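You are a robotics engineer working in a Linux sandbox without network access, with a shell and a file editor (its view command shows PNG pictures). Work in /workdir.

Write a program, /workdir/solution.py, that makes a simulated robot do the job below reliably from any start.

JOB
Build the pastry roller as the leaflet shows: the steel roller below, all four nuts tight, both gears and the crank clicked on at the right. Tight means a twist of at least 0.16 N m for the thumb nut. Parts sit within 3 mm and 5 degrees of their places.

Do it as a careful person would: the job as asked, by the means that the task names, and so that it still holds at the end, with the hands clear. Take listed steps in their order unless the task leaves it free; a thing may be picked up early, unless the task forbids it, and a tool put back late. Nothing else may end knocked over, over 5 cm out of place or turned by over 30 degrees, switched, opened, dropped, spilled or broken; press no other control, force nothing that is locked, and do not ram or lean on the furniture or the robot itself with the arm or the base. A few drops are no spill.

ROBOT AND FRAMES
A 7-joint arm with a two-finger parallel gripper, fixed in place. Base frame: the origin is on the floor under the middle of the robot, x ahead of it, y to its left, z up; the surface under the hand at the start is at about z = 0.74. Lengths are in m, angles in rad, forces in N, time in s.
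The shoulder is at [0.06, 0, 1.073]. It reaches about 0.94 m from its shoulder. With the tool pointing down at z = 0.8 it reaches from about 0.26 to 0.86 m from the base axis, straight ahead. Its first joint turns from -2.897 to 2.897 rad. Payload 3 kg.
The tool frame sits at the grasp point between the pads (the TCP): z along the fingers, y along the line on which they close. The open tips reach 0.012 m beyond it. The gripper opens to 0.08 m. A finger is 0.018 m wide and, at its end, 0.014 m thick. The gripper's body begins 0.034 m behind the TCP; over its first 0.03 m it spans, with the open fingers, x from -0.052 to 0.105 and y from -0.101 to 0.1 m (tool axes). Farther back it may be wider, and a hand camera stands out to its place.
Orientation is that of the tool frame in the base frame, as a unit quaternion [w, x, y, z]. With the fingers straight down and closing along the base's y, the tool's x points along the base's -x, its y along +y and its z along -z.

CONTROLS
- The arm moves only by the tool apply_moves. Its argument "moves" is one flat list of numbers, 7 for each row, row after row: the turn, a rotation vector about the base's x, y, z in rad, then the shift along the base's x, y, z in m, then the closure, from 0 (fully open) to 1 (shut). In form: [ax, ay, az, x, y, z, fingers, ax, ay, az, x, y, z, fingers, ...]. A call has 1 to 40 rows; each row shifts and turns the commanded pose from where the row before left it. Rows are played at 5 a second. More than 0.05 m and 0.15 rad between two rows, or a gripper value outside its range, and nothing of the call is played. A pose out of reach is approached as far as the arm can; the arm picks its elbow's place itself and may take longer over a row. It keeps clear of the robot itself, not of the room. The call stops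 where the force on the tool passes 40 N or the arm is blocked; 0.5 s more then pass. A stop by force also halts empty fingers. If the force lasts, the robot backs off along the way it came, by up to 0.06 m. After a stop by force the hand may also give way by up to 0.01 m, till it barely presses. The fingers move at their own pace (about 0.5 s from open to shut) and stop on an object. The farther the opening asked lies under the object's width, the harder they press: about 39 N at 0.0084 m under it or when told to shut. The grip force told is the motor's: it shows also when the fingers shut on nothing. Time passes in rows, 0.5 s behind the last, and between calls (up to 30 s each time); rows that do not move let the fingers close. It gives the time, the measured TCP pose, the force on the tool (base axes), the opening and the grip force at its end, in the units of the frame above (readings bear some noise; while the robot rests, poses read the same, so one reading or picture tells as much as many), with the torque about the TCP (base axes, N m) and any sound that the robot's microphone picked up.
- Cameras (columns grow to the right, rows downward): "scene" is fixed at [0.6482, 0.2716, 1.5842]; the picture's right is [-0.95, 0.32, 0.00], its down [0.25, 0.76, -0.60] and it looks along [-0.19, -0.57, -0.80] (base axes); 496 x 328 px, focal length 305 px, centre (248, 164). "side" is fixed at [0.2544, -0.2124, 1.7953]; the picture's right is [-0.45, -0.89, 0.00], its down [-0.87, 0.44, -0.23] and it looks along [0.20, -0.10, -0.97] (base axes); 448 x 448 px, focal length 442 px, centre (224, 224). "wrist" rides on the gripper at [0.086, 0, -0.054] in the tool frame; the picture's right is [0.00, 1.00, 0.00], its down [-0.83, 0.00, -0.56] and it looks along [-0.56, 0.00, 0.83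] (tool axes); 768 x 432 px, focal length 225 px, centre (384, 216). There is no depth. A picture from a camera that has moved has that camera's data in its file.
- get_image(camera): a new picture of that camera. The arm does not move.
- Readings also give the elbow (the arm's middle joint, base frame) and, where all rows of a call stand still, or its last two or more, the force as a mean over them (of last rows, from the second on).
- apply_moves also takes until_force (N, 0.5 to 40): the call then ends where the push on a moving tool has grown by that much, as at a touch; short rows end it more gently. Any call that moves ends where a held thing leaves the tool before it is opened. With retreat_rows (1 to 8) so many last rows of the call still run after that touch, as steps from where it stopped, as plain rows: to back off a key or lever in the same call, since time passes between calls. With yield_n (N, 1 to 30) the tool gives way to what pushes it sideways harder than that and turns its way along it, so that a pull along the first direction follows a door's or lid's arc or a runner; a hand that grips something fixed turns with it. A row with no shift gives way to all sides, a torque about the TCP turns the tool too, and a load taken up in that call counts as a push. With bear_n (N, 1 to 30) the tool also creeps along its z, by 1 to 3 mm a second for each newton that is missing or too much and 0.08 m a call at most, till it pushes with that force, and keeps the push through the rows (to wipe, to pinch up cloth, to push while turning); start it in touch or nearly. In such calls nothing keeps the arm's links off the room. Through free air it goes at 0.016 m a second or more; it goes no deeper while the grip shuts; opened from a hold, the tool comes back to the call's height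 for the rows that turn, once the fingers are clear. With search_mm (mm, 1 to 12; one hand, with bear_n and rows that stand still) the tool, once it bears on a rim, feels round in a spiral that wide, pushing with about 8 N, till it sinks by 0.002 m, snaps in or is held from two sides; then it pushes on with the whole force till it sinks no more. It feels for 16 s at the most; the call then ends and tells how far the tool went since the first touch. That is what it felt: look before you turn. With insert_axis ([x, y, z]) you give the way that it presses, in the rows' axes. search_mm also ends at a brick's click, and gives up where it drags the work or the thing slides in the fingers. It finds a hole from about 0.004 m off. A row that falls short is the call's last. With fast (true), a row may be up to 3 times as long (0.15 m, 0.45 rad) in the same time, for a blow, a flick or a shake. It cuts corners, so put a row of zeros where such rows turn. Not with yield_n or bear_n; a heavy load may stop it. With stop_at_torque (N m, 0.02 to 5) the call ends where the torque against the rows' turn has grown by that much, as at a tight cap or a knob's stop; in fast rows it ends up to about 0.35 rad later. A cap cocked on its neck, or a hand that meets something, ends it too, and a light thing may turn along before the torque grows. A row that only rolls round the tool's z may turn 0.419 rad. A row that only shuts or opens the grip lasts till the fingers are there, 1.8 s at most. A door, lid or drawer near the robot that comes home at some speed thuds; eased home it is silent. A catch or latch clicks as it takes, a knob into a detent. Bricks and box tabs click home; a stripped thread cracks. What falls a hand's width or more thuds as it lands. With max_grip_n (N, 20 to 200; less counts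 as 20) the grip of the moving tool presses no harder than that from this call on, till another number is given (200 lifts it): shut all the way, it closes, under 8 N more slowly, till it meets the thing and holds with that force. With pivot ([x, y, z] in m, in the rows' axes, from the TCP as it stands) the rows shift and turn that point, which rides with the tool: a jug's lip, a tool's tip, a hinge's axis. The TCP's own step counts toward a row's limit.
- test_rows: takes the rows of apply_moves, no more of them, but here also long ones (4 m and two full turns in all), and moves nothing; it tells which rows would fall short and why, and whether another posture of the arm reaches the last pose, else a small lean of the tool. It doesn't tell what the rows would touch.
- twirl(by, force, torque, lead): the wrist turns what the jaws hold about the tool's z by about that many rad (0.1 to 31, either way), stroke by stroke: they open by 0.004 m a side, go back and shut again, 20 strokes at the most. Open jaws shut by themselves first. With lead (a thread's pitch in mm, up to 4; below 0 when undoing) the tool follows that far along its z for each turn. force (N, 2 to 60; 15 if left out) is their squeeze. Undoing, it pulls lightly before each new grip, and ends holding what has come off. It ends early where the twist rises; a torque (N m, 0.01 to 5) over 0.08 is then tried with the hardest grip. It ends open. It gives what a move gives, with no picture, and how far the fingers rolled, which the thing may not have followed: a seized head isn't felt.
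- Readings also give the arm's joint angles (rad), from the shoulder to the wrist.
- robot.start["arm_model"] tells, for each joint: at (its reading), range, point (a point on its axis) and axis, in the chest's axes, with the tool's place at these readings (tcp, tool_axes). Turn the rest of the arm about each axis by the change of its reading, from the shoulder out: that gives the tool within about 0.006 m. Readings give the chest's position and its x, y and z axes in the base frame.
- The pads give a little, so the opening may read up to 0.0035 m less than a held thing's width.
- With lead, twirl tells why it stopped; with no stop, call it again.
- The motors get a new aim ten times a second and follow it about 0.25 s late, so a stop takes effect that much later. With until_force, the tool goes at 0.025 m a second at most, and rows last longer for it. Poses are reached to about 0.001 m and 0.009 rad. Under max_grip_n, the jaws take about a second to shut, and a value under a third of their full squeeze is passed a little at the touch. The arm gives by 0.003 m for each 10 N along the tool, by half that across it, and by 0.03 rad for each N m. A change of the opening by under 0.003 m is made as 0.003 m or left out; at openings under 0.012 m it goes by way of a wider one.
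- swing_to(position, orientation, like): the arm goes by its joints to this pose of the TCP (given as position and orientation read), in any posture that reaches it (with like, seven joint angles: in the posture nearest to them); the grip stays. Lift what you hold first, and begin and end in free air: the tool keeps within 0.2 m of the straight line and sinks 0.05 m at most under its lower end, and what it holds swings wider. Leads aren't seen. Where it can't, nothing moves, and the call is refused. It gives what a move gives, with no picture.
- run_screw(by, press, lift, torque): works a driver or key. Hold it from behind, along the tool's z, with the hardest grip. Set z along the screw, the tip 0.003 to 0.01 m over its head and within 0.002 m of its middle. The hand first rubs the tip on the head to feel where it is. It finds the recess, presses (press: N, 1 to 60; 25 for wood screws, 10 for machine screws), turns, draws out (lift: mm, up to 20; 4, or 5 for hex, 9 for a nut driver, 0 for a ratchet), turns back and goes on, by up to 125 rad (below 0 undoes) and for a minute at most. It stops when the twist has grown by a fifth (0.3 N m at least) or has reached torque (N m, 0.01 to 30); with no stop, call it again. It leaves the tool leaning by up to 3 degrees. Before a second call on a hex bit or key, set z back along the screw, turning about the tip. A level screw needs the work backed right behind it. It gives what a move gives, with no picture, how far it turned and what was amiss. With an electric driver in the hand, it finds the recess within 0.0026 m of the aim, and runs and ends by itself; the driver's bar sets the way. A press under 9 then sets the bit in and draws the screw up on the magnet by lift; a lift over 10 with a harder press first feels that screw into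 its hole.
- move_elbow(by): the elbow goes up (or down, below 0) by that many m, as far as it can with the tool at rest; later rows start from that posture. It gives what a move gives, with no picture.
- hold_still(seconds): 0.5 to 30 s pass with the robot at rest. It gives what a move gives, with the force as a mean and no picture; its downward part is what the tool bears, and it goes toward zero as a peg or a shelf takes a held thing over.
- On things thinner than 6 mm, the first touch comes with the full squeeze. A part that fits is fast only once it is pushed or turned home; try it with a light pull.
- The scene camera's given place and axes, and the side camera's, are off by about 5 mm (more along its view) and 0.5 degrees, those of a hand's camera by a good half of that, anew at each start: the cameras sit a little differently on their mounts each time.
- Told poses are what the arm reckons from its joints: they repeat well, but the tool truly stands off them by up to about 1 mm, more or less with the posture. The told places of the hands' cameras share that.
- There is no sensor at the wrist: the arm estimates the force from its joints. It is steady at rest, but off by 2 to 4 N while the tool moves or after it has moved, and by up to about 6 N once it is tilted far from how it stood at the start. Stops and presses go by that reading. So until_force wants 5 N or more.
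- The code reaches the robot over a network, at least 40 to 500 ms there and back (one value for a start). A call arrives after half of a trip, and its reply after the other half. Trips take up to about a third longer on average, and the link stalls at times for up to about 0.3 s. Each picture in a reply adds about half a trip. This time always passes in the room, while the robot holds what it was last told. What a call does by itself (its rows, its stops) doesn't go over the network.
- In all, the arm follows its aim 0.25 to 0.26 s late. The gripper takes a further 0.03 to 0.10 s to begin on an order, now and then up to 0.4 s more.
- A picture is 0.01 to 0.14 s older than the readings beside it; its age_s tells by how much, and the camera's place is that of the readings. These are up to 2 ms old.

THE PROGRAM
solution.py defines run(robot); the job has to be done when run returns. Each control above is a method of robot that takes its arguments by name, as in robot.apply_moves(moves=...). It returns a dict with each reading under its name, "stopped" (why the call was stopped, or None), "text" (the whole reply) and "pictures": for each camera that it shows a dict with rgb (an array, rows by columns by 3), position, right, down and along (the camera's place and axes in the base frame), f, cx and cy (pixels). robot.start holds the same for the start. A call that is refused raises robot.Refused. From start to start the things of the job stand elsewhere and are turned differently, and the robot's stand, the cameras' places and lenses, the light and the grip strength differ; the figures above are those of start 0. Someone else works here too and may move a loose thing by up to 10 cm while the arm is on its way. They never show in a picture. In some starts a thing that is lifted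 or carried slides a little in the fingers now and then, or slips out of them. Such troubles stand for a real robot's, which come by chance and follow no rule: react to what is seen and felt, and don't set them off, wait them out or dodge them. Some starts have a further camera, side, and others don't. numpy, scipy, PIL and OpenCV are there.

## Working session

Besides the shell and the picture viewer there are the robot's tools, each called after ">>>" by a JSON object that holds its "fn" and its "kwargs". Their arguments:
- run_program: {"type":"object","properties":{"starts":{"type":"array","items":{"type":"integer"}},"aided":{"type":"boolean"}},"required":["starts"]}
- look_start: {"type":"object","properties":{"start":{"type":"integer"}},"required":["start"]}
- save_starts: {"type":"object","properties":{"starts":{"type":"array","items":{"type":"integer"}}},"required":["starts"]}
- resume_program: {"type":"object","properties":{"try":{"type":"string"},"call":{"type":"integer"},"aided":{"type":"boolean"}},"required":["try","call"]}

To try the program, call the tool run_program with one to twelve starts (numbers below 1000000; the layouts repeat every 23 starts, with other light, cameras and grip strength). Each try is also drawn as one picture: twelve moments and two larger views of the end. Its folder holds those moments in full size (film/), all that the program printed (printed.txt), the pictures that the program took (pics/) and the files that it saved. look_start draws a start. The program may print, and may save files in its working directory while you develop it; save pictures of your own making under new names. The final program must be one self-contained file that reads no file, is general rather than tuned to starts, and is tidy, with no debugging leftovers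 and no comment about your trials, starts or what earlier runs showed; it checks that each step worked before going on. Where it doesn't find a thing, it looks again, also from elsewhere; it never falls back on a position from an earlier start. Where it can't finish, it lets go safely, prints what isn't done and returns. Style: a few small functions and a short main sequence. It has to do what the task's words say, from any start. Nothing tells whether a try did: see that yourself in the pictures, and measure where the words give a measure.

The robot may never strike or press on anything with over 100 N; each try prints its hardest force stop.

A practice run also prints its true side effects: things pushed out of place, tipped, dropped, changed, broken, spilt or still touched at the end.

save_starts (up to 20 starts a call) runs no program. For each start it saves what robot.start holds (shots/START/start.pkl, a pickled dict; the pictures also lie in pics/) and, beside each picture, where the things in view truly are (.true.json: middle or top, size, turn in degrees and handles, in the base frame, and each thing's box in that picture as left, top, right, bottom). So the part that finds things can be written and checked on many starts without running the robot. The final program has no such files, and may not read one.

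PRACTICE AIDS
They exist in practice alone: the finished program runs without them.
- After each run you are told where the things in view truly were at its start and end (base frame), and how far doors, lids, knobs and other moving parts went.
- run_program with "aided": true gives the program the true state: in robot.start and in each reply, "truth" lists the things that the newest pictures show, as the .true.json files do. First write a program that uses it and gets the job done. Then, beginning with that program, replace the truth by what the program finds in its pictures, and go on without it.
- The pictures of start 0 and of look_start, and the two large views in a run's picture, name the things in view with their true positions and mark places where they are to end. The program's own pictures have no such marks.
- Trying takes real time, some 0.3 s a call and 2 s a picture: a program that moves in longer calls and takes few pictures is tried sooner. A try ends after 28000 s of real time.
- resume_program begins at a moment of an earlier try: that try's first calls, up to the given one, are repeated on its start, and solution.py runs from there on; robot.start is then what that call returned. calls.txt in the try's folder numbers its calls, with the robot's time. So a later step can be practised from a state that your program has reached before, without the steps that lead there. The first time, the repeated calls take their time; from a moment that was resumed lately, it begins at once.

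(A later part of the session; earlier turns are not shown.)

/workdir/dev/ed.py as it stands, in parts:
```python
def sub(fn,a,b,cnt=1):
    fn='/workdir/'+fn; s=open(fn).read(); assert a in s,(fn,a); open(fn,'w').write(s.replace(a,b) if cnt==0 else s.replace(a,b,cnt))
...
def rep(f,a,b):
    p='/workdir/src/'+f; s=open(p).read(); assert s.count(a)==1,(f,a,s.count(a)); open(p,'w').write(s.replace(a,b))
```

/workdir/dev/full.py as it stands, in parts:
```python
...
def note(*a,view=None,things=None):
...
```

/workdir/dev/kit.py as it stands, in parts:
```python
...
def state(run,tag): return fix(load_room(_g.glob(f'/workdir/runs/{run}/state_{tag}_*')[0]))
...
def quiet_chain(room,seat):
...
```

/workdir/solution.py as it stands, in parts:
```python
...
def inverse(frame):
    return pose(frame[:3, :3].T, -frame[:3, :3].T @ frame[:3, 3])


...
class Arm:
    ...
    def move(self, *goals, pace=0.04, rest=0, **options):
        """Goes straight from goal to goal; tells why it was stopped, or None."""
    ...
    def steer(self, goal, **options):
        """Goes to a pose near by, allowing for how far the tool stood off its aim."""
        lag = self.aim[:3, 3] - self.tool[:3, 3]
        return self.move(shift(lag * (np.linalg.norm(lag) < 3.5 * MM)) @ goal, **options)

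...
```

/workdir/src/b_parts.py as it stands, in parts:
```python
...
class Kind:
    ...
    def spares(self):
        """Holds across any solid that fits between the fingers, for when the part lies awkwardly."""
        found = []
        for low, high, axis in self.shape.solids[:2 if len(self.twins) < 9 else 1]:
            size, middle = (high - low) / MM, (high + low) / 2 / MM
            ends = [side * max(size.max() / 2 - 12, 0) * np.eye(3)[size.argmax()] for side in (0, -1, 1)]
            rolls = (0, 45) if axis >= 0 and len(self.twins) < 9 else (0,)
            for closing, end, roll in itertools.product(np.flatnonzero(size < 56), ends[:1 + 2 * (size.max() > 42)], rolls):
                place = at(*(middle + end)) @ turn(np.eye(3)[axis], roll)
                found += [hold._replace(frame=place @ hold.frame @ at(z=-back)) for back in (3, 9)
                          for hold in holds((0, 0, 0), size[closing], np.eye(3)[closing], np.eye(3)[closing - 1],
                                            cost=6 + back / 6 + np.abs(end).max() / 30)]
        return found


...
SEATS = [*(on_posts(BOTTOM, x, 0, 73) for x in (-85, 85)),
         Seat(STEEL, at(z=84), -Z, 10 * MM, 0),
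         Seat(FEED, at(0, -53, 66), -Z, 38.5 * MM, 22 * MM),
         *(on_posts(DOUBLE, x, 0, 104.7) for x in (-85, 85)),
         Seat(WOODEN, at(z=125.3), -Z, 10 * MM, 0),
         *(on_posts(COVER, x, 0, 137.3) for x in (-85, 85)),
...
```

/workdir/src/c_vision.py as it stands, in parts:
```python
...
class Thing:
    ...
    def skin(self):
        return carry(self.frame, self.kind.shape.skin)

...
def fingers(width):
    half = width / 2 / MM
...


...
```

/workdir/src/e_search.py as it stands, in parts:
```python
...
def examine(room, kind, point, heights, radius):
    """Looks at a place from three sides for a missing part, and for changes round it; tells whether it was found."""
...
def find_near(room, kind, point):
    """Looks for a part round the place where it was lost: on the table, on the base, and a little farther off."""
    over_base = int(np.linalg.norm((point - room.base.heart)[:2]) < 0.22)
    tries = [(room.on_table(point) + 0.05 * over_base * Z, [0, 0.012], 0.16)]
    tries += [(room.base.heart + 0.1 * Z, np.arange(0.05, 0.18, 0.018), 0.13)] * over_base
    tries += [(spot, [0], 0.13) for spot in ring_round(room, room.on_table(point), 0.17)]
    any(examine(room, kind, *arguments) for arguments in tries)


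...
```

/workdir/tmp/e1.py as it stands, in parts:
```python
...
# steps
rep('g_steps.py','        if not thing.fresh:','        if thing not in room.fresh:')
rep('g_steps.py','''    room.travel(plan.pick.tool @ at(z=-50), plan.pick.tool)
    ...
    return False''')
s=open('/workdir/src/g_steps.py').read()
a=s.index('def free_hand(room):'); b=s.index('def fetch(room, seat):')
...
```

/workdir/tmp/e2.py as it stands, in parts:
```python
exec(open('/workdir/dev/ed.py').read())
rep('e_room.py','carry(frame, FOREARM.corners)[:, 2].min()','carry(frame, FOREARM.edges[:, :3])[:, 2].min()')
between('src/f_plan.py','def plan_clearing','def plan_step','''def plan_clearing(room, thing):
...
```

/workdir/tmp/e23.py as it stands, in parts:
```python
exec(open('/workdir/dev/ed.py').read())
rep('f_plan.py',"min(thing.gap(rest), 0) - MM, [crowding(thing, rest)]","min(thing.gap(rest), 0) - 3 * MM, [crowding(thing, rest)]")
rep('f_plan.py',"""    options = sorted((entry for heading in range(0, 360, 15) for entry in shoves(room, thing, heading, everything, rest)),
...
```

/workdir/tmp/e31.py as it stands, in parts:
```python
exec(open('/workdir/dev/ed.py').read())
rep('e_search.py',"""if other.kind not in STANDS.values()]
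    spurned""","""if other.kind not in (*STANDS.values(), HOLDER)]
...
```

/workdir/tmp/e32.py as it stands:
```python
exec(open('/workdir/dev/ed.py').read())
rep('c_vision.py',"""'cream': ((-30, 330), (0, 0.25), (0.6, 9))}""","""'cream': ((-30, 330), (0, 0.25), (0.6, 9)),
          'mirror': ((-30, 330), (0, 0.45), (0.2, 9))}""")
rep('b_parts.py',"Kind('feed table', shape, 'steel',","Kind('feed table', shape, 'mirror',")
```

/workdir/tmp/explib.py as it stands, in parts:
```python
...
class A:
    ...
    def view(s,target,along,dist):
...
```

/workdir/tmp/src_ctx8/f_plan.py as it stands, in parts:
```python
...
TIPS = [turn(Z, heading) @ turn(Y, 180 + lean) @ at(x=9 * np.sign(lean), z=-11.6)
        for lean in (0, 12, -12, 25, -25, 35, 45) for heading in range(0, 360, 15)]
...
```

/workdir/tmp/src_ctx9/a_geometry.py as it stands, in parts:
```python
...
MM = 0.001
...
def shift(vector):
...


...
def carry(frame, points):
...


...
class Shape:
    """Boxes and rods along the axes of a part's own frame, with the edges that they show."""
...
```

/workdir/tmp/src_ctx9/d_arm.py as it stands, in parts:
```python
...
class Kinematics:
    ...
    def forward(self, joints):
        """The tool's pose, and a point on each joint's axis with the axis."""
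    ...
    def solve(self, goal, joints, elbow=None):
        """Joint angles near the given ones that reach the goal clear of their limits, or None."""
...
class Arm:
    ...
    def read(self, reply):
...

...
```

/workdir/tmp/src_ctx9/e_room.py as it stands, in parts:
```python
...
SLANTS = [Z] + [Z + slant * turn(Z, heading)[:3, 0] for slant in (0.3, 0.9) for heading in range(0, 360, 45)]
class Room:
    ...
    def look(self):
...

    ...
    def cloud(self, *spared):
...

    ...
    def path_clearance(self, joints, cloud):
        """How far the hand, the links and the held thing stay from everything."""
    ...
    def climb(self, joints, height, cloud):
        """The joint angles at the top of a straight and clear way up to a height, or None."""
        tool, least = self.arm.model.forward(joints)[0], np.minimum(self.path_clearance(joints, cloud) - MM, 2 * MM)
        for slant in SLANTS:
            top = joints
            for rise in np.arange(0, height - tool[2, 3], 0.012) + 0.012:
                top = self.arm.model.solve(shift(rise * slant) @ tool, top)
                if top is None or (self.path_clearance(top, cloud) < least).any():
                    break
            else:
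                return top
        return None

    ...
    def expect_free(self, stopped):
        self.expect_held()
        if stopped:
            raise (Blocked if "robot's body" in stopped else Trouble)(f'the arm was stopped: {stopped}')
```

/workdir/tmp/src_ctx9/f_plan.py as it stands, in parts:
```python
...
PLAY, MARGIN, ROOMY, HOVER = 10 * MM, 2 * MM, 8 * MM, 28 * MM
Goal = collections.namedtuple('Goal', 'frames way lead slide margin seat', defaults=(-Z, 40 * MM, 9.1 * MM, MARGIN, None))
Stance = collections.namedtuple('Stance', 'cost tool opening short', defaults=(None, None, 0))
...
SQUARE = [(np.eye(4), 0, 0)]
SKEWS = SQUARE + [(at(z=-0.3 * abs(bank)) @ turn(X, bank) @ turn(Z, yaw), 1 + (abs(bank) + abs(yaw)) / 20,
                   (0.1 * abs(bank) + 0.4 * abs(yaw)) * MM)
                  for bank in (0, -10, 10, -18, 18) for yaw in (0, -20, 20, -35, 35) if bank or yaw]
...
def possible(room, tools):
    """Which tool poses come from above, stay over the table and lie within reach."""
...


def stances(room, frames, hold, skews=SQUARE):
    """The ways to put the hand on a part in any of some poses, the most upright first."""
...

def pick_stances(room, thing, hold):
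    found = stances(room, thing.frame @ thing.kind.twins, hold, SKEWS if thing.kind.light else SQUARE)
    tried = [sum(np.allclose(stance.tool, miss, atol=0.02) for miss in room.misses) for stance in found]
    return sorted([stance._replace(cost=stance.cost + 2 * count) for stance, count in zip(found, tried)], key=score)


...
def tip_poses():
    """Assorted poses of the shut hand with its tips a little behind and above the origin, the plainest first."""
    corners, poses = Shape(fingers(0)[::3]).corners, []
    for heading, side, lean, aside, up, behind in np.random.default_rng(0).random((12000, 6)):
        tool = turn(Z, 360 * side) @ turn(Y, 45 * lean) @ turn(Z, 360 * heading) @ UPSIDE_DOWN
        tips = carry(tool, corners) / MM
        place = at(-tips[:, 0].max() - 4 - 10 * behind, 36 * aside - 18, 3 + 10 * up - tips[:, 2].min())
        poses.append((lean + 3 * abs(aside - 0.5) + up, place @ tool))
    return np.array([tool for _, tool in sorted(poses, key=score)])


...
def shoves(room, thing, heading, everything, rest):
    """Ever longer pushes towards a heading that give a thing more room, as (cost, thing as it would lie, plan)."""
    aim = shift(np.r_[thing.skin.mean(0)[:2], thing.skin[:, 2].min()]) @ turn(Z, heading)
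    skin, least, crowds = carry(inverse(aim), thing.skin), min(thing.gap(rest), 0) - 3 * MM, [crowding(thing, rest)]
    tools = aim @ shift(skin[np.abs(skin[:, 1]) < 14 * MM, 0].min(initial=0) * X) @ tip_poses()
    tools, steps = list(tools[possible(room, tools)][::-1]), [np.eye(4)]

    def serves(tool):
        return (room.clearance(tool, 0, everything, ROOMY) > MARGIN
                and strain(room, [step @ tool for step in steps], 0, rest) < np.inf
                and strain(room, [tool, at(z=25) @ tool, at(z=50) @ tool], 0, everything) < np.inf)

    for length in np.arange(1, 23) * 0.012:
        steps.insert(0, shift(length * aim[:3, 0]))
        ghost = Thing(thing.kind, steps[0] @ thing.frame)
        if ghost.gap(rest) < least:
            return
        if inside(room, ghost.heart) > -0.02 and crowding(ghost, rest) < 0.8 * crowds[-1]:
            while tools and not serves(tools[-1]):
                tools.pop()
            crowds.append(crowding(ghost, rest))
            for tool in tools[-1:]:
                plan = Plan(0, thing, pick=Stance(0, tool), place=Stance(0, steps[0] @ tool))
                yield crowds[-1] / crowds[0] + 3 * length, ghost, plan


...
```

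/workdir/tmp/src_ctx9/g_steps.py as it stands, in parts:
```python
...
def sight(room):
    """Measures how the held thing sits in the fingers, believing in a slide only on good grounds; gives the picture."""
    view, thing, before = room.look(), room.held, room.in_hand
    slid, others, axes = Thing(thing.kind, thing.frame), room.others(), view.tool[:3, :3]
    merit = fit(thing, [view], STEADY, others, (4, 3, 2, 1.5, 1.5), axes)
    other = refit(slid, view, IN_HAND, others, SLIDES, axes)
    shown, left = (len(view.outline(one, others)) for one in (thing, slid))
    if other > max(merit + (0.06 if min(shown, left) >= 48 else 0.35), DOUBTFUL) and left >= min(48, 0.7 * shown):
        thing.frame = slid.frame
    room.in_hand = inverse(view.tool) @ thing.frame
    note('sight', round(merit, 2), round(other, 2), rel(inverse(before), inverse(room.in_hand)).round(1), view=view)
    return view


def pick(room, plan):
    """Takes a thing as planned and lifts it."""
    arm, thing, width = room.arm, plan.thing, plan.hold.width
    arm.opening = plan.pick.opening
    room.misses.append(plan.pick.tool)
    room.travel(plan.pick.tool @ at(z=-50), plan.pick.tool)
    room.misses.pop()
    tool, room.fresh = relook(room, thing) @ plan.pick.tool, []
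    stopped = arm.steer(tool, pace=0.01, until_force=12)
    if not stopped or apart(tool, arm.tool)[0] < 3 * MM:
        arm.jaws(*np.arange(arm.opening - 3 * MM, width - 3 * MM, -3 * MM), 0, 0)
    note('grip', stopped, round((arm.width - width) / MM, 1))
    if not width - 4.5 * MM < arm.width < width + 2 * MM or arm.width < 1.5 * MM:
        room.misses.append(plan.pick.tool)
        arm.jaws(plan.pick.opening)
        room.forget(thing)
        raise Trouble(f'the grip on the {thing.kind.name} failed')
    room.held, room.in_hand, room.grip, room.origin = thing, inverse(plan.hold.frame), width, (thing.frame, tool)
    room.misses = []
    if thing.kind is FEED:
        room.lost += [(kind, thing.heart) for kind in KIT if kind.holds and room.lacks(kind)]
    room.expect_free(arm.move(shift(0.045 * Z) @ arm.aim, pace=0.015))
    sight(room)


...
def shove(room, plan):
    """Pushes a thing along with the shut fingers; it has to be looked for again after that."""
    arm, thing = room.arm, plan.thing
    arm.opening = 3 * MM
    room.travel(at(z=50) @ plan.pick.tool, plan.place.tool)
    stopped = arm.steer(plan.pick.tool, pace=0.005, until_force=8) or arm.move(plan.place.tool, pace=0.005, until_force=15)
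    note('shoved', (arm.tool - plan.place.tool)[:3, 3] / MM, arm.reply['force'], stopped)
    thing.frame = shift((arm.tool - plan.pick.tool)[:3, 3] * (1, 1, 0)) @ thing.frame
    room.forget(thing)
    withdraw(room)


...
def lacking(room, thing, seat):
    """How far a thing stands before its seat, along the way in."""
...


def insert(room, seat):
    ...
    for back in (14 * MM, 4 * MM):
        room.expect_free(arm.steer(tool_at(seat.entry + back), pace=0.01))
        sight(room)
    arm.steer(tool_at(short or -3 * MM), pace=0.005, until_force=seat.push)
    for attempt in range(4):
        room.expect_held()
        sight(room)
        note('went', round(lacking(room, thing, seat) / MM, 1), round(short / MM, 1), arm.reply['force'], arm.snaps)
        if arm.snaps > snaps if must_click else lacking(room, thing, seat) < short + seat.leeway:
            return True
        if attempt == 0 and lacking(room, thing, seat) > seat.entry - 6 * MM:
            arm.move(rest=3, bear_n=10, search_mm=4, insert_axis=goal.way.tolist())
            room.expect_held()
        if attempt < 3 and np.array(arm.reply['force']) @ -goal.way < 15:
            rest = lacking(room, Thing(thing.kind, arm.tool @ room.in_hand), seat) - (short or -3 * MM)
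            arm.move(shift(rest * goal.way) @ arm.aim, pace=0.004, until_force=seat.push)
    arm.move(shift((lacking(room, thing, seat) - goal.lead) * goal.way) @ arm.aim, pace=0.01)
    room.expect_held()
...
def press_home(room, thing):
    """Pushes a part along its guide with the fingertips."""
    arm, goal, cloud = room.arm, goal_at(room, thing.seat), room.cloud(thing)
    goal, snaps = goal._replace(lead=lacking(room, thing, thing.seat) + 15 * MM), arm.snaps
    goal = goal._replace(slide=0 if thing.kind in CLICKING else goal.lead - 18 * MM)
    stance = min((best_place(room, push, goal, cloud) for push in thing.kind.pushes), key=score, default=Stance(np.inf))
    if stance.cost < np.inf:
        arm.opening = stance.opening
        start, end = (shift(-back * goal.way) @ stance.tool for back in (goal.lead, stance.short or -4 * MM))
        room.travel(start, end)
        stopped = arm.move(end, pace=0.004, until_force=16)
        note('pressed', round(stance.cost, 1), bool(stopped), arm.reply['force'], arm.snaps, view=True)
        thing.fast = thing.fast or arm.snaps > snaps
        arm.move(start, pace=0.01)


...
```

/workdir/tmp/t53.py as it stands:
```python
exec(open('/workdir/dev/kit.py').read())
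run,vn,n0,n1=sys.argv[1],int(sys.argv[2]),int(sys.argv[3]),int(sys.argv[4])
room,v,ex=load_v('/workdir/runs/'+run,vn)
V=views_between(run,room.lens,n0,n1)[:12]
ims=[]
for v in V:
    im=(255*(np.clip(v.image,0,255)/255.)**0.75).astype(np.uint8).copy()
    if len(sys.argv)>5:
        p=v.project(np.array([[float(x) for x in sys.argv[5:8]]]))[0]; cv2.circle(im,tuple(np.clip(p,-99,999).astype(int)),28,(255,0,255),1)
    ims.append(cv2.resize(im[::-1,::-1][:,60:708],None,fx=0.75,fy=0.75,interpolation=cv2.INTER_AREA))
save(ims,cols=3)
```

View /workdir/tmp/a.png

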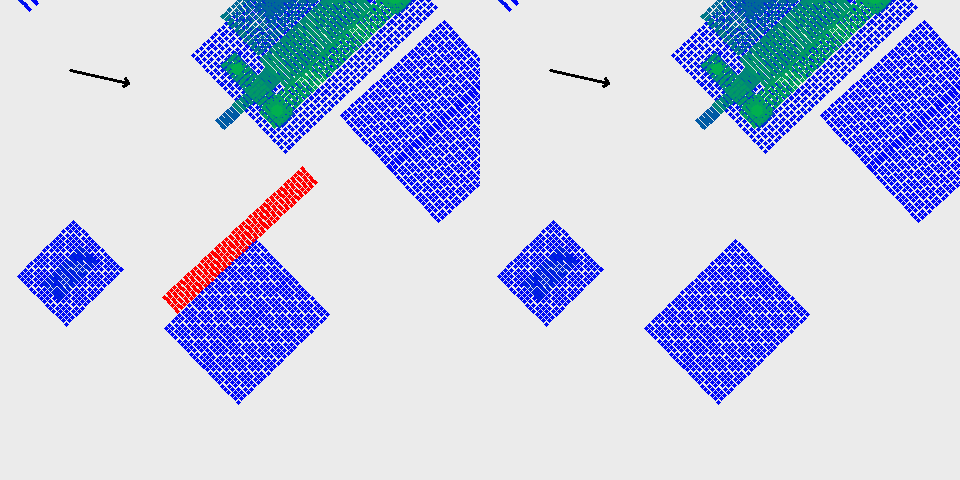

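```bash
cd /workdir; cat > tmp/e33.py <<'E'
exec(open('/workdir/dev/ed.py').read())
rep('b_parts.py',"""            ends = [side * max(size.max() / 2 - 12, 0) * np.eye(3)[size.argmax()] for side in (0, -1, 1)]
""","""            sides = (0, -1, 1, -0.5, 0.5)[:1 + 2 * (size.max() > 42) + 2 * (size.max() > 100)]
            ends = [side * max(size.max() / 2 - 12, 0) * np.eye(3)[size.argmax()] for side in sides]
""")
rep('b_parts.py',"ends[:1 + 2 * (size.max() > 42)], rolls)","ends, rolls)")
rep('e_room.py','''        """The joint angles at the top of a straight and clear way up to a height, or None."""
        tool, least = self.arm.model.forward(joints)[0], np.minimum(self.path_clearance(joints, cloud) - MM, 2 * MM)
        for slant in SLANTS:
            top = joints
            for rise in np.arange(0, height - tool[2, 3], 0.012) + 0.012:
                top = self.arm.model.solve(shift(rise * slant) @ tool, top)
''','''        """The joint angles at the top of a clear way up to a height, straight or else by the shoulder, or None."""
        tool, least = self.arm.model.forward(joints)[0], np.minimum(self.path_clearance(joints, cloud) - MM, 2 * MM)
        for slant in [*SLANTS, None]:
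            top = joints
            for rise in np.arange(0, height - tool[2, 3], 0.012) + 0.012:
                top = top - 0.02 * np.eye(7)[1] if slant is None else self.arm.model.solve(shift(rise * slant) @ tool, top)
''')
rep('f_plan.py',"""    tools, steps = list(tools[possible(room, tools)][::-1]), [np.eye(4)]
""","""    low = (tools[:, 2, :3] @ TIPS.T).min(1) + tools[:, 2, 3] < thing.skin[:, 2].max() - 3 * MM
    tools, steps = list(tools[possible(room, tools) & low][::-1]), [np.eye(4)]
""")
rep('f_plan.py',"""    corners, poses = Shape(fingers(0)[::3]).corners, []
""","""    poses = []
""")
rep('f_plan.py',"tips = carry(tool, corners) / MM","tips = carry(tool, TIPS) / MM")
rep('f_plan.py',"Goal = collections","TIPS = Shape(fingers(0)[::3]).corners\nGoal = collections")
E
python3 tmp/e33.py; python3 dev/build.py; cat > tmp/t75.py <<'E'
exec(open('/workdir/dev/kit.py').read())
room=state('039_start104',10); print(quiet_chain(room,SEATS[10]))
room=state('039_start104','end'); cloud=room.cloud(); q=np.array([1.784, 0.534, -0.024, 2.244, 1.96, -0.44, 0.25]); room.arm.opening=room.arm.width=0.003
for h in (0.1,0.15,0.2,0.25,0.3): t=room.climb(q,room.table+h,cloud); print(h, t, t is not None and room.arm.model.forward(t)[0][:3,3])
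E
OMP_NUM_THREADS=1 timeout 570 python3 tmp/t75.py; cut -c1-150 runs/039_start106/log.txt | grep -A70 'SEAT 4' | grep -vE 'sight|base 0' | head -30
```

```text
['cros11', 'cros2']
0.1 [ 1.72  0.4  -0.01  2.34  2.   -0.45  0.15] [0.15 0.44 0.85]
0.15 [ 1.78  0.39 -0.02  2.24  1.96 -0.44  0.25] [0.12 0.49 0.88]
0.2 [ 1.78  0.31 -0.02  2.24  1.96 -0.44  0.25] [0.12 0.51 0.91]
0.25 [ 1.78  0.23 -0.02  2.24  1.96 -0.44  0.25] [0.12 0.52 0.95]
0.3 [ 1.78  0.15 -0.02  2.24  1.96 -0.44  0.25] [0.12 0.53 0.99]
#384 SEAT 4 double bearing cpu 296 wall 879 rss 367 
#384 plan double bearing True 0.7 [127. 127.  0.  0.  0. 16.] 
#389 relook 0.96 [ 0. -0. -0. -0.3 0.4 0.2] 
#391 grip None -0.2 
#403 went 8.6 9.3 [1.1, 1.3, 1.1] 0 
#406 inspect 0.94 [ 0.1 0.1 0.1 -0.2 -1.  0.7] [50]
#406 TRUE [ 0.7 -0. -0.4] 
#406 SEAT 5 double bearing cpu 299 wall 906 rss 367 
#406 plan double bearing True 4.1 [-119. -119. -16.  0.  0.  16.] 
#410 relook 0.95 [ 0. -0. -0. -0.6 -0.1 0. ] 
#412 grip None 0.0 
#415 DROP double bearing 0.99 [ 85.  0. 238.] 0.0 
#416 TROUBLE the double bearing slipped out [52]
#441 spot double bearing 0.71 [51. 53. 75.] [-1. -0. 0.] err 1 [53]
#454 spot double bearing 0.63 [51. 53. 75.] [-1. -0. 0.] err 1 [54]
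#454 plan double bearing False 1.9 [ 69. -69. -69.  8. 15.  0.] 
#459 relook 0.92 [-0. -0. -0.1 -0.2 -0.2 0.1] 
#461 grip None -0.7 
#470 plan double bearing False 3.8 [-62. -80. 80.  8. 15.  0.] 
#474 relook 0.91 [ 0.1 0. -0.1 0.4 1.3 -0.5] 
#476 grip None -0.6 
#487 plan double bearing True 6.6 [ 101. -101.  42.  0.  33. -16.] 
#494 relook 0.75 [ 0.1 7.4 -0.  3.6 0.3 2.3] 
#496 grip None -0.2 
#511 went 11.0 0.0 [0.6, 1.1, 1.9] 0 
#513 went 10.9 0.0 [0.3, 1.0, 0.5] 0 
#515 went 10.8 0.0 [1.6, 1.2, 1.2] 0 
#517 went 10.8 0.0 [0.3, 1.2, 1.3] 0 
#528 went 10.9 0.0 [0.7, 0.7, 1.0] 0 
#530 went 10.8 0.0 [1.2, 1.3, 1.3] 0 
```

```bash
cd /workdir; cut -c1-130 runs/039_start106/log.txt | sed -n '/^#494/,/SEAT 6/p' | grep -vE 'base 0' | awk 'NR<16 || !/sight/' | head -60
```

```text
#494 relook 0.75 [ 0.1 7.4 -0.  3.6 0.3 2.3] 
#496 grip None -0.2 
#498 sight 0.78 0.86 [-0.  0.1 -0.5 -1.1 0.1 0.6] [59]
#505 sight 0.96 0.97 [-0. -0.1 0.1 0.1 -0. -0.1] [60]
#507 sight 0.98 0.98 [-0. -0. 0. 0. 0. -0.] [61]
#509 sight 0.98 0.99 [-0. -0. 0. -0. -0. -0.] [62]
#511 sight 0.92 0.81 [-0.  0.1 0.  0.1 -0. -0.1] [63]
#511 went 11.0 0.0 [0.6, 1.1, 1.9] 0 
#513 sight 0.9 0.81 [-0.  0.  0.  0. -0. -0.1] [64]
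#513 went 10.9 0.0 [0.3, 1.0, 0.5] 0 
#515 sight 0.89 0.83 [-0.  0.  0.  0.1 -0. -0.1] [65]
#515 went 10.8 0.0 [1.6, 1.2, 1.2] 0 
#517 sight 0.79 0.83 [-0. -0. -0. -0. 0. -0.] [66]
#517 went 10.8 0.0 [0.3, 1.2, 1.3] 0 
#522 sight 0.98 0.97 [ 0. -0.2 -0. -0.1 0.  0.2] [67]
#528 went 10.9 0.0 [0.7, 0.7, 1.0] 0 
#530 went 10.8 0.0 [1.2, 1.3, 1.3] 0 
#532 went 10.8 0.0 [1.3, 1.6, 1.1] 0 
#534 went 11.0 0.0 [0.6, 1.6, 1.3] 0 
#545 went 11.1 0.0 [1.0, 2.0, 2.0] 0 
#547 went 11.1 0.0 [1.0, 1.9, 1.2] 0 
#549 went 11.1 0.0 [0.2, 1.6, 1.6] 0 
#551 went 11.1 0.0 [0.3, 1.7, 0.9] 0 
#553 TROUBLE the double bearing does not go on [81]
#575 plan double bearing True 5.1 [ 35. 35. -85.  0. 33. 16.] 
#579 relook 0.92 [ 0.  0. -0.1 -0.5 1.1 0.5] 
#581 grip None -0.2 
#595 went 10.5 3.1 [1.5, 1.2, 1.4] 0 
#597 went 10.4 3.1 [1.5, 1.5, 0.8] 0 
#599 went 10.4 3.1 [0.6, 1.4, 0.7] 0 
#601 went 10.3 3.1 [1.1, 1.6, 0.3] 0 
#612 went 11.1 6.2 [0.3, 1.2, 2.7] 0 
#614 went 11.1 6.2 [0.5, 1.2, 1.9] 0 
#616 went 11.1 6.2 [0.4, 0.6, 1.5] 0 
#618 went 11.1 6.2 [0.0, 0.2, 1.6] 0 
#629 went 10.6 6.2 [0.8, 1.0, 1.8] 0 
#631 went 10.5 6.2 [-1.5, -1.1, 11.2] 0 
#633 went 10.5 6.2 [-4.1, -3.5, 21.3] 0 
#634 went 10.5 6.2 [-4.1, -3.5, 21.3] 0 
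#636 TROUBLE the double bearing does not go on [105]
#658 plan double bearing True 5.1 [ 101. -101.  42.  0.  33. -16.] 
#662 relook 0.93 [-0.  0.5 -0. -0.2 0.1 -0.3] 
#664 grip None -0.2 
#678 went 10.9 9.3 [1.2, 0.2, 3.7] 0 
#681 inspect 0.94 [-1.7 0.2 -0.1 0.3 -1. -0. ] [112]
#681 TRUE [ 1.2 0.6 -0.1] 
#681 SEAT 6 wooden roller cpu 390 wall 1371 rss 367 
```

```bash
cd /workdir; cut -c1-130 runs/039_start106/log.txt | sed -n '/SEAT 11/,$p' | grep -vE 'base 0|sight' | tail -42
```

```text
#951 inspect 0.84 [ 0.1 -0.3 -0. -0.9 -0.1 -0.8] [155]
#952 inspect 0.8 [-0. -0.2 -0. -0.7 -0.1 -0.6] [156]
#952 TRUE [ 265.5 -184.4 -166.7] 
#952 SEAT 12 thumb nut cpu 458 wall 1699 rss 367 
#952 plan thumb nut True 1.2 [180.  0.  0.  0.  0.  6.] 
#956 relook 0.74 [-0.  0. -0.  0.3 0.9 -0. ] 
#958 grip None -1.0 
#970 went -0.4 0.0 [0.0, 0.7, 0.5] 0 
#973 inspect 0.79 [-0.2 0.3 -0. -0.1 0.1 -0.7] [162]
#974 inspect 0.75 [-0.2 0.4 0.  0.1 0.1 -0.7] [163]
#974 TRUE [ 1.7 0. -0.6] 
#974 SEAT 13 thumb nut cpu 460 wall 1716 rss 367 
#974 plan thumb nut True 1.9 [ 0. 180.  0.  0.  0.  6.] 
#978 relook 0.75 [-0.  0.  0.1 -0.  0.7 -0. ] 
#979 grip stopped in row 6: the force on the tool passed its limit at 40 N (the readings are from after the stop); the commanded p
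#981 TROUBLE the grip on the thumb nut failed [164]
#1008 spot thumb nut 0.78 [38. 17. 75.] [-0. 0. 1.] err 1 [165]
#1008 plan thumb nut True 1.9 [ 0. 180.  0.  0.  0.  6.] 
#1013 relook 0.74 [-0.  0.  0. -0.3 0.9 0. ] 
#1014 grip stopped in row 6: the force on the tool changed by as much as was asked; the commanded pose now lies on the row's line,
#1016 TROUBLE the grip on the thumb nut failed [166]
#1043 spot thumb nut 0.82 [38. 17. 75.] [-0. 0. 1.] err 1 [167]
#1043 plan thumb nut True 1.9 [ 0. 180.  0.  0.  0.  6.] 
#1048 relook 0.82 [-0.  0.  0. -0.3 0.8 -0. ] 
#1049 grip stopped in row 5: the force on the tool changed by as much as was asked; the commanded pose now lies on the row's line,
#1051 TROUBLE the grip on the thumb nut failed [168]
#1078 spot thumb nut 0.8 [38. 17. 75.] [-0. 0. 1.] err 1 [169]
#1078 plan thumb nut True 1.9 [180.  0.  0.  0.  0.  6.] 
#1083 relook 0.69 [-0.  0. -0.1 -0.  0.8 0. ] 
#1084 grip stopped in row 6: the force on the tool changed by as much as was asked; the commanded pose now lies on the row's line,
#1086 TROUBLE the grip on the thumb nut failed [170]
#1113 spot thumb nut 0.82 [38. 17. 75.] [-0. 0. 1.] err 1 [171]
#1113 plan thumb nut True 1.9 [ 0. 180.  0.  0.  0.  6.] 
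#1118 relook 0.75 [-0.  0.  0. -0.4 1.1 -0. ] 
#1119 grip stopped in row 5: the force on the tool changed by as much as was asked; the commanded pose now lies on the row's line,
#1121 TROUBLE the grip on the thumb nut failed [172]
#1148 spot thumb nut 0.8 [38. 17. 75.] [-0. 0. 1.] err 1 [173]
#1148 plan thumb nut True 1.9 [ 0. 180.  0.  0.  0.  6.] 
#1153 relook 0.78 [ 0.  0.  0.1 -0.2 0.5 -0. ] 
#1154 grip stopped in row 5: the force on the tool changed by as much as was asked; the commanded pose now lies on the row's line,
#1156 TROUBLE the grip on the thumb nut failed [174]
#1156 GAVE UP the grip on the thumb nut failed 
```

```bash
cd /workdir; python3 tmp/t53.py 039_start106 165 976 1008 0.383 0.17 0.748; grep -E '^#(97[7-9]|101[34])' runs/039_start106/calls.log | cut -c1-260; grep -E '^#979' runs/039_start106/calls.log | grep -o 'position.*' | cut -c1-200
```

```text
#977 apply_moves {'moves': '3 rows'} | t: 1502.1 | position: [0.3841, 0.1706, 0.805] | orientation: [0.001, -0.545, 0.839, 0.001] | force: [0.7, 1.0, 0.0] | torque: [-0.11, -0.1, -0.08] | width: 0.0376 | finger_force: 0.1 | joint angles: [0.513, 0.143, -0.024,
#978 get_image {'camera': 'wrist'} | taken
#979 apply_moves {'moves': '6 rows', 'until_force': 12} | t: 1505.0 | position: [0.3832, 0.1705, 0.7607] | orientation: [0.001, -0.545, 0.839, 0.001] | force: [-1.0, -0.3, -1.4] | torque: [-0.06, -0.24, 0.13] | width: 0.0376 | finger_force: 0.1 | joint angles:
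#1013 get_image {'camera': 'wrist'} | taken
#1014 apply_moves {'moves': '6 rows', 'until_force': 12} | t: 1546.7 | position: [0.3834, 0.1715, 0.7605] | orientation: [-0.002, -0.56, 0.829, -0.001] | force: [-1.2, 1.5, -1.7] | torque: [-0.13, -0.2, -0.04] | width: 0.0376 | finger_force: 0.1 | joint angles
position: [0.3832, 0.1705, 0.7607] | orientation: [0.001, -0.545, 0.839, 0.001] | force: [-1.0, -0.3, -1.4] | torque: [-0.06, -0.24, 0.13] | width: 0.0376 | finger_force: 0.1 | joint angles: [0.492, 0
```

View /workdir/tmp/a.png

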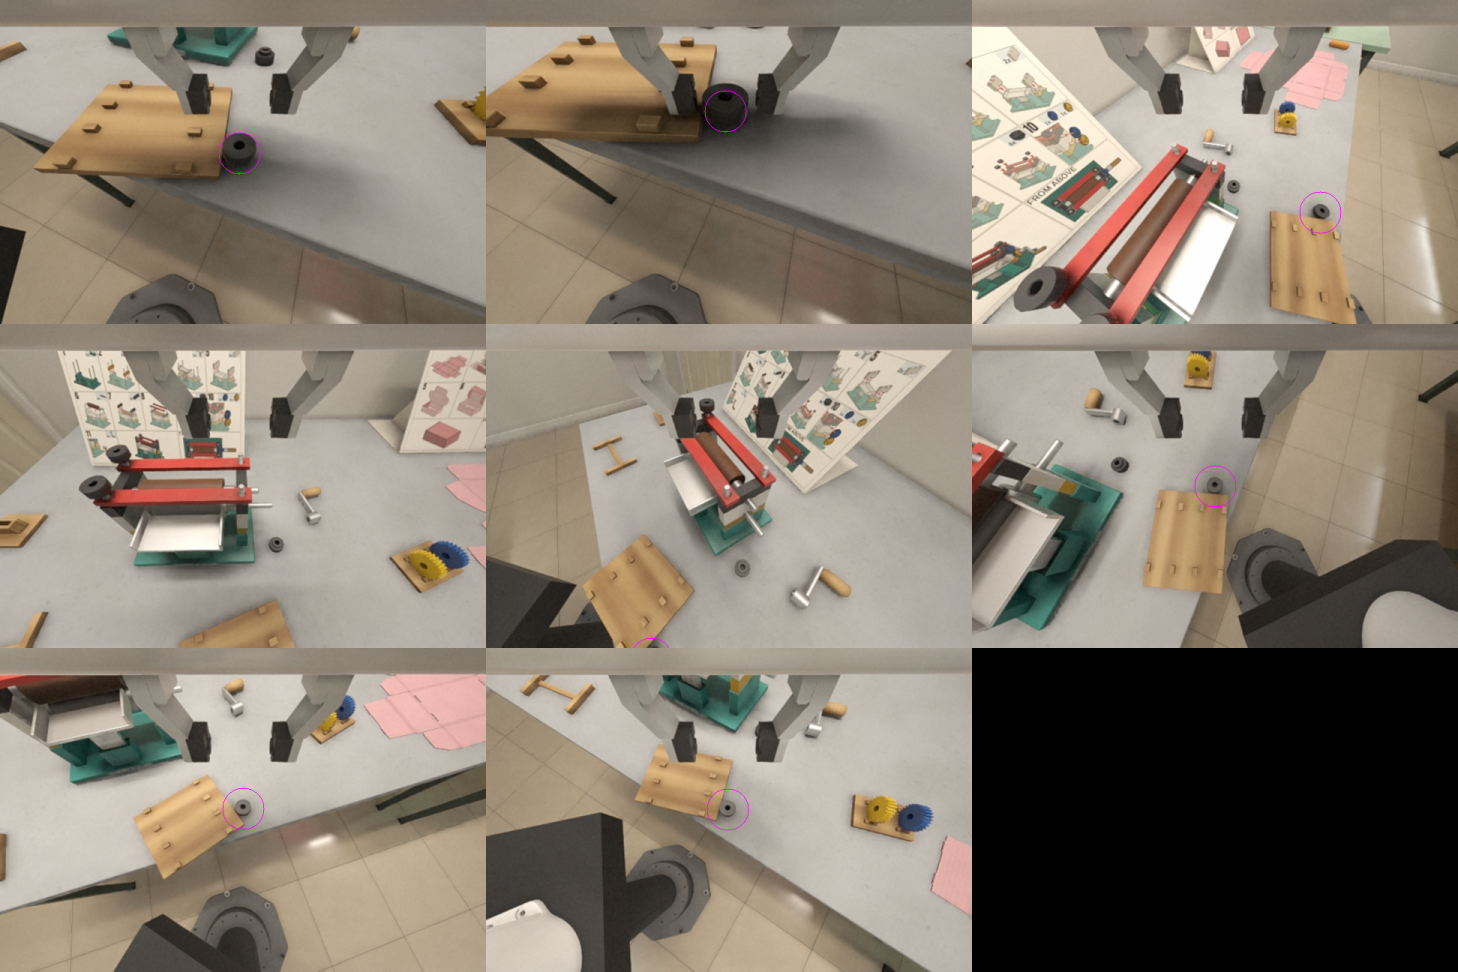

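```bash
cd /workdir; cat > tmp/e34.py <<'E'
exec(open('/workdir/dev/ed.py').read())
rep('f_plan.py','''def pick_stances(room, thing, hold):
    found = stances(room, thing.frame @ thing.kind.twins, hold, SKEWS if thing.kind.light else SQUARE)
    tried = [sum(np.allclose(stance.tool, miss, atol=0.02) for miss in room.misses) for stance in found]
    return sorted([stance._replace(cost=stance.cost + 2 * count) for stance, count in zip(found, tried)], key=score)
''','''def repetition(stance, miss):
    """How much a stance repeats one that failed, as a whole and in where the fingertips go."""
    tips = [carry(one.tool, np.outer((1, -1), Y) * (one.opening / 2 + 7 * MM)) for one in (stance, miss)]
    return 2 * (np.abs(stance.tool - miss.tool).max() < 0.02) + 4 * np.exp(-cdist(*tips).min() / 0.02)


def pick_stances(room, thing, hold):
    found = stances(room, thing.frame @ thing.kind.twins, hold, SKEWS if thing.kind.light else SQUARE)
    return sorted([stance._replace(cost=stance.cost + sum(repetition(stance, miss) for miss in room.misses))
                   for stance in found], key=score)
''')
sub('src/g_steps.py','room.misses.append(plan.pick.tool)','room.misses.append(plan.pick)',0)
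rep('g_steps.py',"""        if arm.snaps > snaps if must_click else lacking(room, thing, seat) < short + seat.leeway:
""","""        enough = seat.leeway + (max(short, seat.slide) if attempt else short)
        if arm.snaps > snaps if must_click else lacking(room, thing, seat) < enough:
""")
E
python3 tmp/e34.py; python3 dev/build.py; grep -n "misses" dev/*.py | head; cut -c1-130 runs/039_start107/log.txt | grep -vE 'base 0|sight' | tail -22;  cut -c1-130 runs/039_start101/log.txt | grep -vE 'base 0|sight' | tail -14; grep -n "fell short\|falls short" runs/039_start101/calls.log | head -3 | cut -c1-600
```

```text
#71 missing [] yaw err [0] [-0.2 -0.  0.2 1.3 -0.4 -3. ] 
#71 SEAT 0 bottom bearing cpu 0 wall 0 rss 310 
#71 plan bottom bearing True 4.3 [127. 127.  0.  0.  0.  6.] 
#76 relook 0.85 [ 0.  0.  0.3 0.8 0.3 -0.2] 
#78 grip None 0.1 
#81 DROP bottom bearing 0.3 [-306. 128. 189.] 0.0 
#82 TROUBLE the bottom bearing slipped out [2]
#133 plan bottom bearing True 4.5 [ 119. -119.  16.  0.  33.  6.] 
#138 relook 0.81 [-0.  0.  0.2 0.1 -0.7 -0.2] 
#140 grip None -0.2 
#153 went 57.4 57.7 [0.4, 2.0, 1.5] 0 
#156 inspect 0.98 [-0.1 -0.1 0.1 -0.2 -0.6 -1. ] [8]
#156 TRUE [0.6 0.1 0.6] 
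#156 SEAT 1 bottom bearing cpu 62 wall 220 rss 310 
#310 TROUBLE the bottom bearing is not to be seen [9]
#310 GAVE UP the bottom bearing is not to be seen 
#174 TRUE [ 0. -0.6 -0.6] 
#174 SEAT 2 steel roller cpu 14 wall 118 rss 369 
#174 plan steel roller True 2.9 [ -0. -165.  -0.  0.  0.  0.] 
#178 relook 0.67 [-0. -0. -0.1 -0.2 -0.5 -0.2] 
#180 grip None -0.3 
#183 DROP steel roller 0.1 [-23. 155. 218.] 0.0 
#184 TROUBLE the steel roller slipped out [18]
#398 TROUBLE the arm was stopped: fell short [19]
#550 TROUBLE the arm was stopped: fell short [20]
#715 TROUBLE the arm was stopped: fell short [21]
#867 TROUBLE the arm was stopped: fell short [22]
#1020 TROUBLE the arm was stopped: fell short [23]
#1172 TROUBLE the arm was stopped: fell short [24]
#1172 GAVE UP the arm was stopped: fell short 
```

```bash
cd /workdir; grep -E '^#(39[3-7])' runs/039_start101/calls.log | cut -c1-520;  grep -E '^#(8[01])' runs/039_start107/calls.log | cut -c1-200; python3 tmp/t53.py 039_start107 2 82 133 -0.014 1.024 0.75
```

```text
#393 apply_moves {'moves': '1 rows'} | t: 723.7 | position: [-0.1664, 0.5996, 1.0023] | orientation: [0.011, 0.984, -0.061, 0.166] | force: [1.0, 1.2, 1.1] | torque: [0.01, 0.09, -0.05] | width: 0.0 | finger_force: 25.4 | joint angles: [2.026, 0.449, -0.019, 1.607, -0.284, 1.281, -0.901]
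#394 swing_to REFUSED it found no way there; nothing moved
#395 apply_moves {'moves': '11 rows'} | t: 727.2 | position: [-0.1916, 0.4645, 1.0197] | orientation: [0.0, 0.986, 0.011, 0.167] | force: [0.5, 1.0, 0.3] | torque: [-0.13, 0.13, 0.12] | width: 0.0 | finger_force: 24.9 | joint angles: [2.068, 0.099, 0.091, 2.061, -0.312, 1.187, -0.857]
#396 swing_to REFUSED it found no way there; nothing moved
#397 apply_moves {'moves': '11 rows'} | t: 733.1 | position: [-0.1782, 0.3425, 1.0066] | orientation: [-0.013, 0.983, 0.07, 0.171] | force: [0.8, 0.7, 1.8] | torque: [0.0, 0.1, 0.1] | width: 0.0 | finger_force: 25.0 | joint angles: [0.724, 1.182, 1.881, 2.346, -1.141, 1.845, -0.173] | out of reach, approached as far as the arm can: row 10 (row 10: the arm would meet the robot's body; short by 0.007 m and 0.0 rad)
#80 get_image {'camera': 'wrist'} | taken
#81 apply_moves {'moves': '10 rows'} | t: 171.4 | position: [0.1079, 0.7792, 0.927] | orientation: [0.01, -0.246, 0.967, 0.064] | force: [-2.1, -1.8, 0.8] | mean force: [-2.18, -1.78, 0.8] | torque: [
```

View /workdir/tmp/a.png

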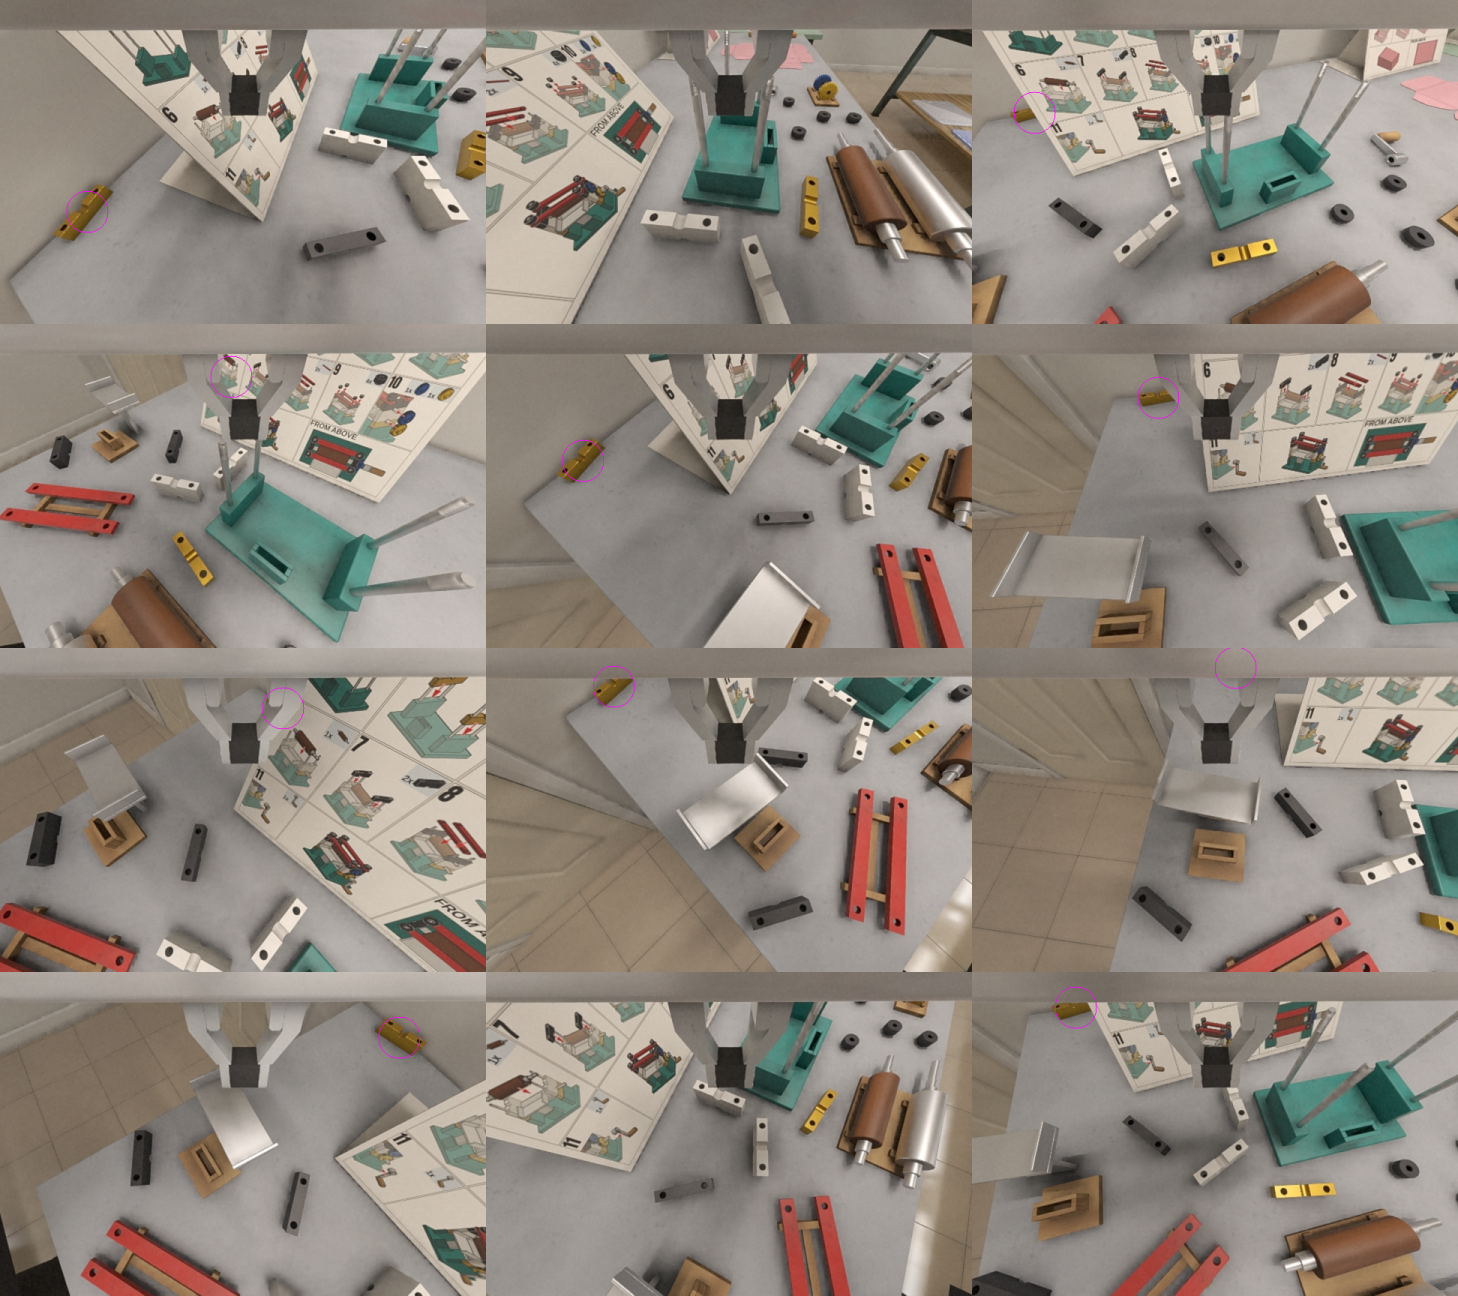

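```bash
cd /workdir; cat > tmp/e35.py <<'E'
exec(open('/workdir/dev/ed.py').read())
rep('e_room.py',"""            raise (Blocked if "robot's body" in stopped else Trouble)(f'the arm was stopped: {stopped}')""",
"""            untouched = "robot's body" in stopped or stopped == 'fell short'
            raise (Blocked if untouched else Trouble)(f'the arm was stopped: {stopped}')""")
rep('g_steps.py',"""    stopped = arm.steer(plan.pick.tool, pace=0.005, until_force=8) or arm.move(plan.place.tool, pace=0.005, until_force=15)
    note('shoved', (arm.tool - plan.place.tool)[:3, 3] / MM, arm.reply['force'], stopped)
""","""    if not arm.steer(plan.pick.tool, pace=0.005, until_force=8):
        arm.move(plan.place.tool, pace=0.005, until_force=15)
    note('shoved', (arm.tool - plan.place.tool)[:3, 3] / MM, arm.reply['force'], arm.reply['stopped'])
""")
rep('g_steps.py',"""        stopped = arm.move(end, pace=0.004, until_force=16)
        note('pressed', round(stance.cost, 1), bool(stopped),""","""        arm.move(end, pace=0.004, until_force=16)
        note('pressed', round(stance.cost, 1), bool(arm.reply['stopped']),""")
rep('g_steps.py',"view, thing, before = room.look(), room.held, room.in_hand","view, thing = room.look(), room.held")
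rep('g_steps.py',"""    room.in_hand = inverse(view.tool) @ thing.frame
    note('sight', round(merit, 2), round(other, 2), rel(inverse(before), inverse(room.in_hand)).round(1), view=view)
""","""    _before = room.in_hand  # dev
    room.in_hand = inverse(view.tool) @ thing.frame
    note('sight', round(merit, 2), round(other, 2), rel(inverse(_before), inverse(room.in_hand)).round(1), view=view)
""")
rep('e_search.py',"""    any(examine(room, kind, *arguments) for arguments in tries)
""","""    for spot, heights, radius in tries:
        if examine(room, kind, spot, heights, radius):
            return
""")
E
python3 tmp/e35.py; cat > dev/final.py <<'E'
import glob,re,py_compile
s=''.join(open(p).read() for p in sorted(glob.glob('/workdir/src/*.py')))
s=''.join(l for l in s.splitlines(True) if not re.match(r'\s*note\(',l) and not l.rstrip().endswith('# dev'))
assert 'note(' not in s and 'rel(' not in s
open('/workdir/solution.py','w').write(s); py_compile.compile('/workdir/solution.py',doraise=True); print(len(s.splitlines()),'lines; longest',max(map(len,s.splitlines())))
E
python3 dev/build.py; (OMP_NUM_THREADS=1 timeout 560 python3 tmp/t71.py on 039_start101 039_start106 038_start79 > tmp/o1 2>&1 &  OMP_NUM_THREADS=1 timeout 560 python3 tmp/t71.py on 039_start94 039_start102 039_start105 > tmp/o2 2>&1; wait); cat tmp/o1 tmp/o2; python3 -m pyflakes --version
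```

```text
039_start101 15 first [] ex 0 / 0 ([], []) 40s
039_start106 15 first ['feed table'] ex 1 / 1 ([], []) 102s
038_start79 14 first [] ex 0 / 0 ([], []) 35s
039_start94 14 first ['feed table', 'bearing cover'] ex 1 / 1 ([], ['bearing cover']) 140s
039_start102 14 first ['thumb nut'] ex 1 / 1 ([], []) 82s
039_start105 15 first ['steel roller'] ex 1 / 1 ([], []) 93s
python3.13: No module named pyflakes
```

```bash
cd /workdir; python3 dev/final.py; cp solution.py tmp/final_v1.py
```

```text
1874 lines; longest 131
```

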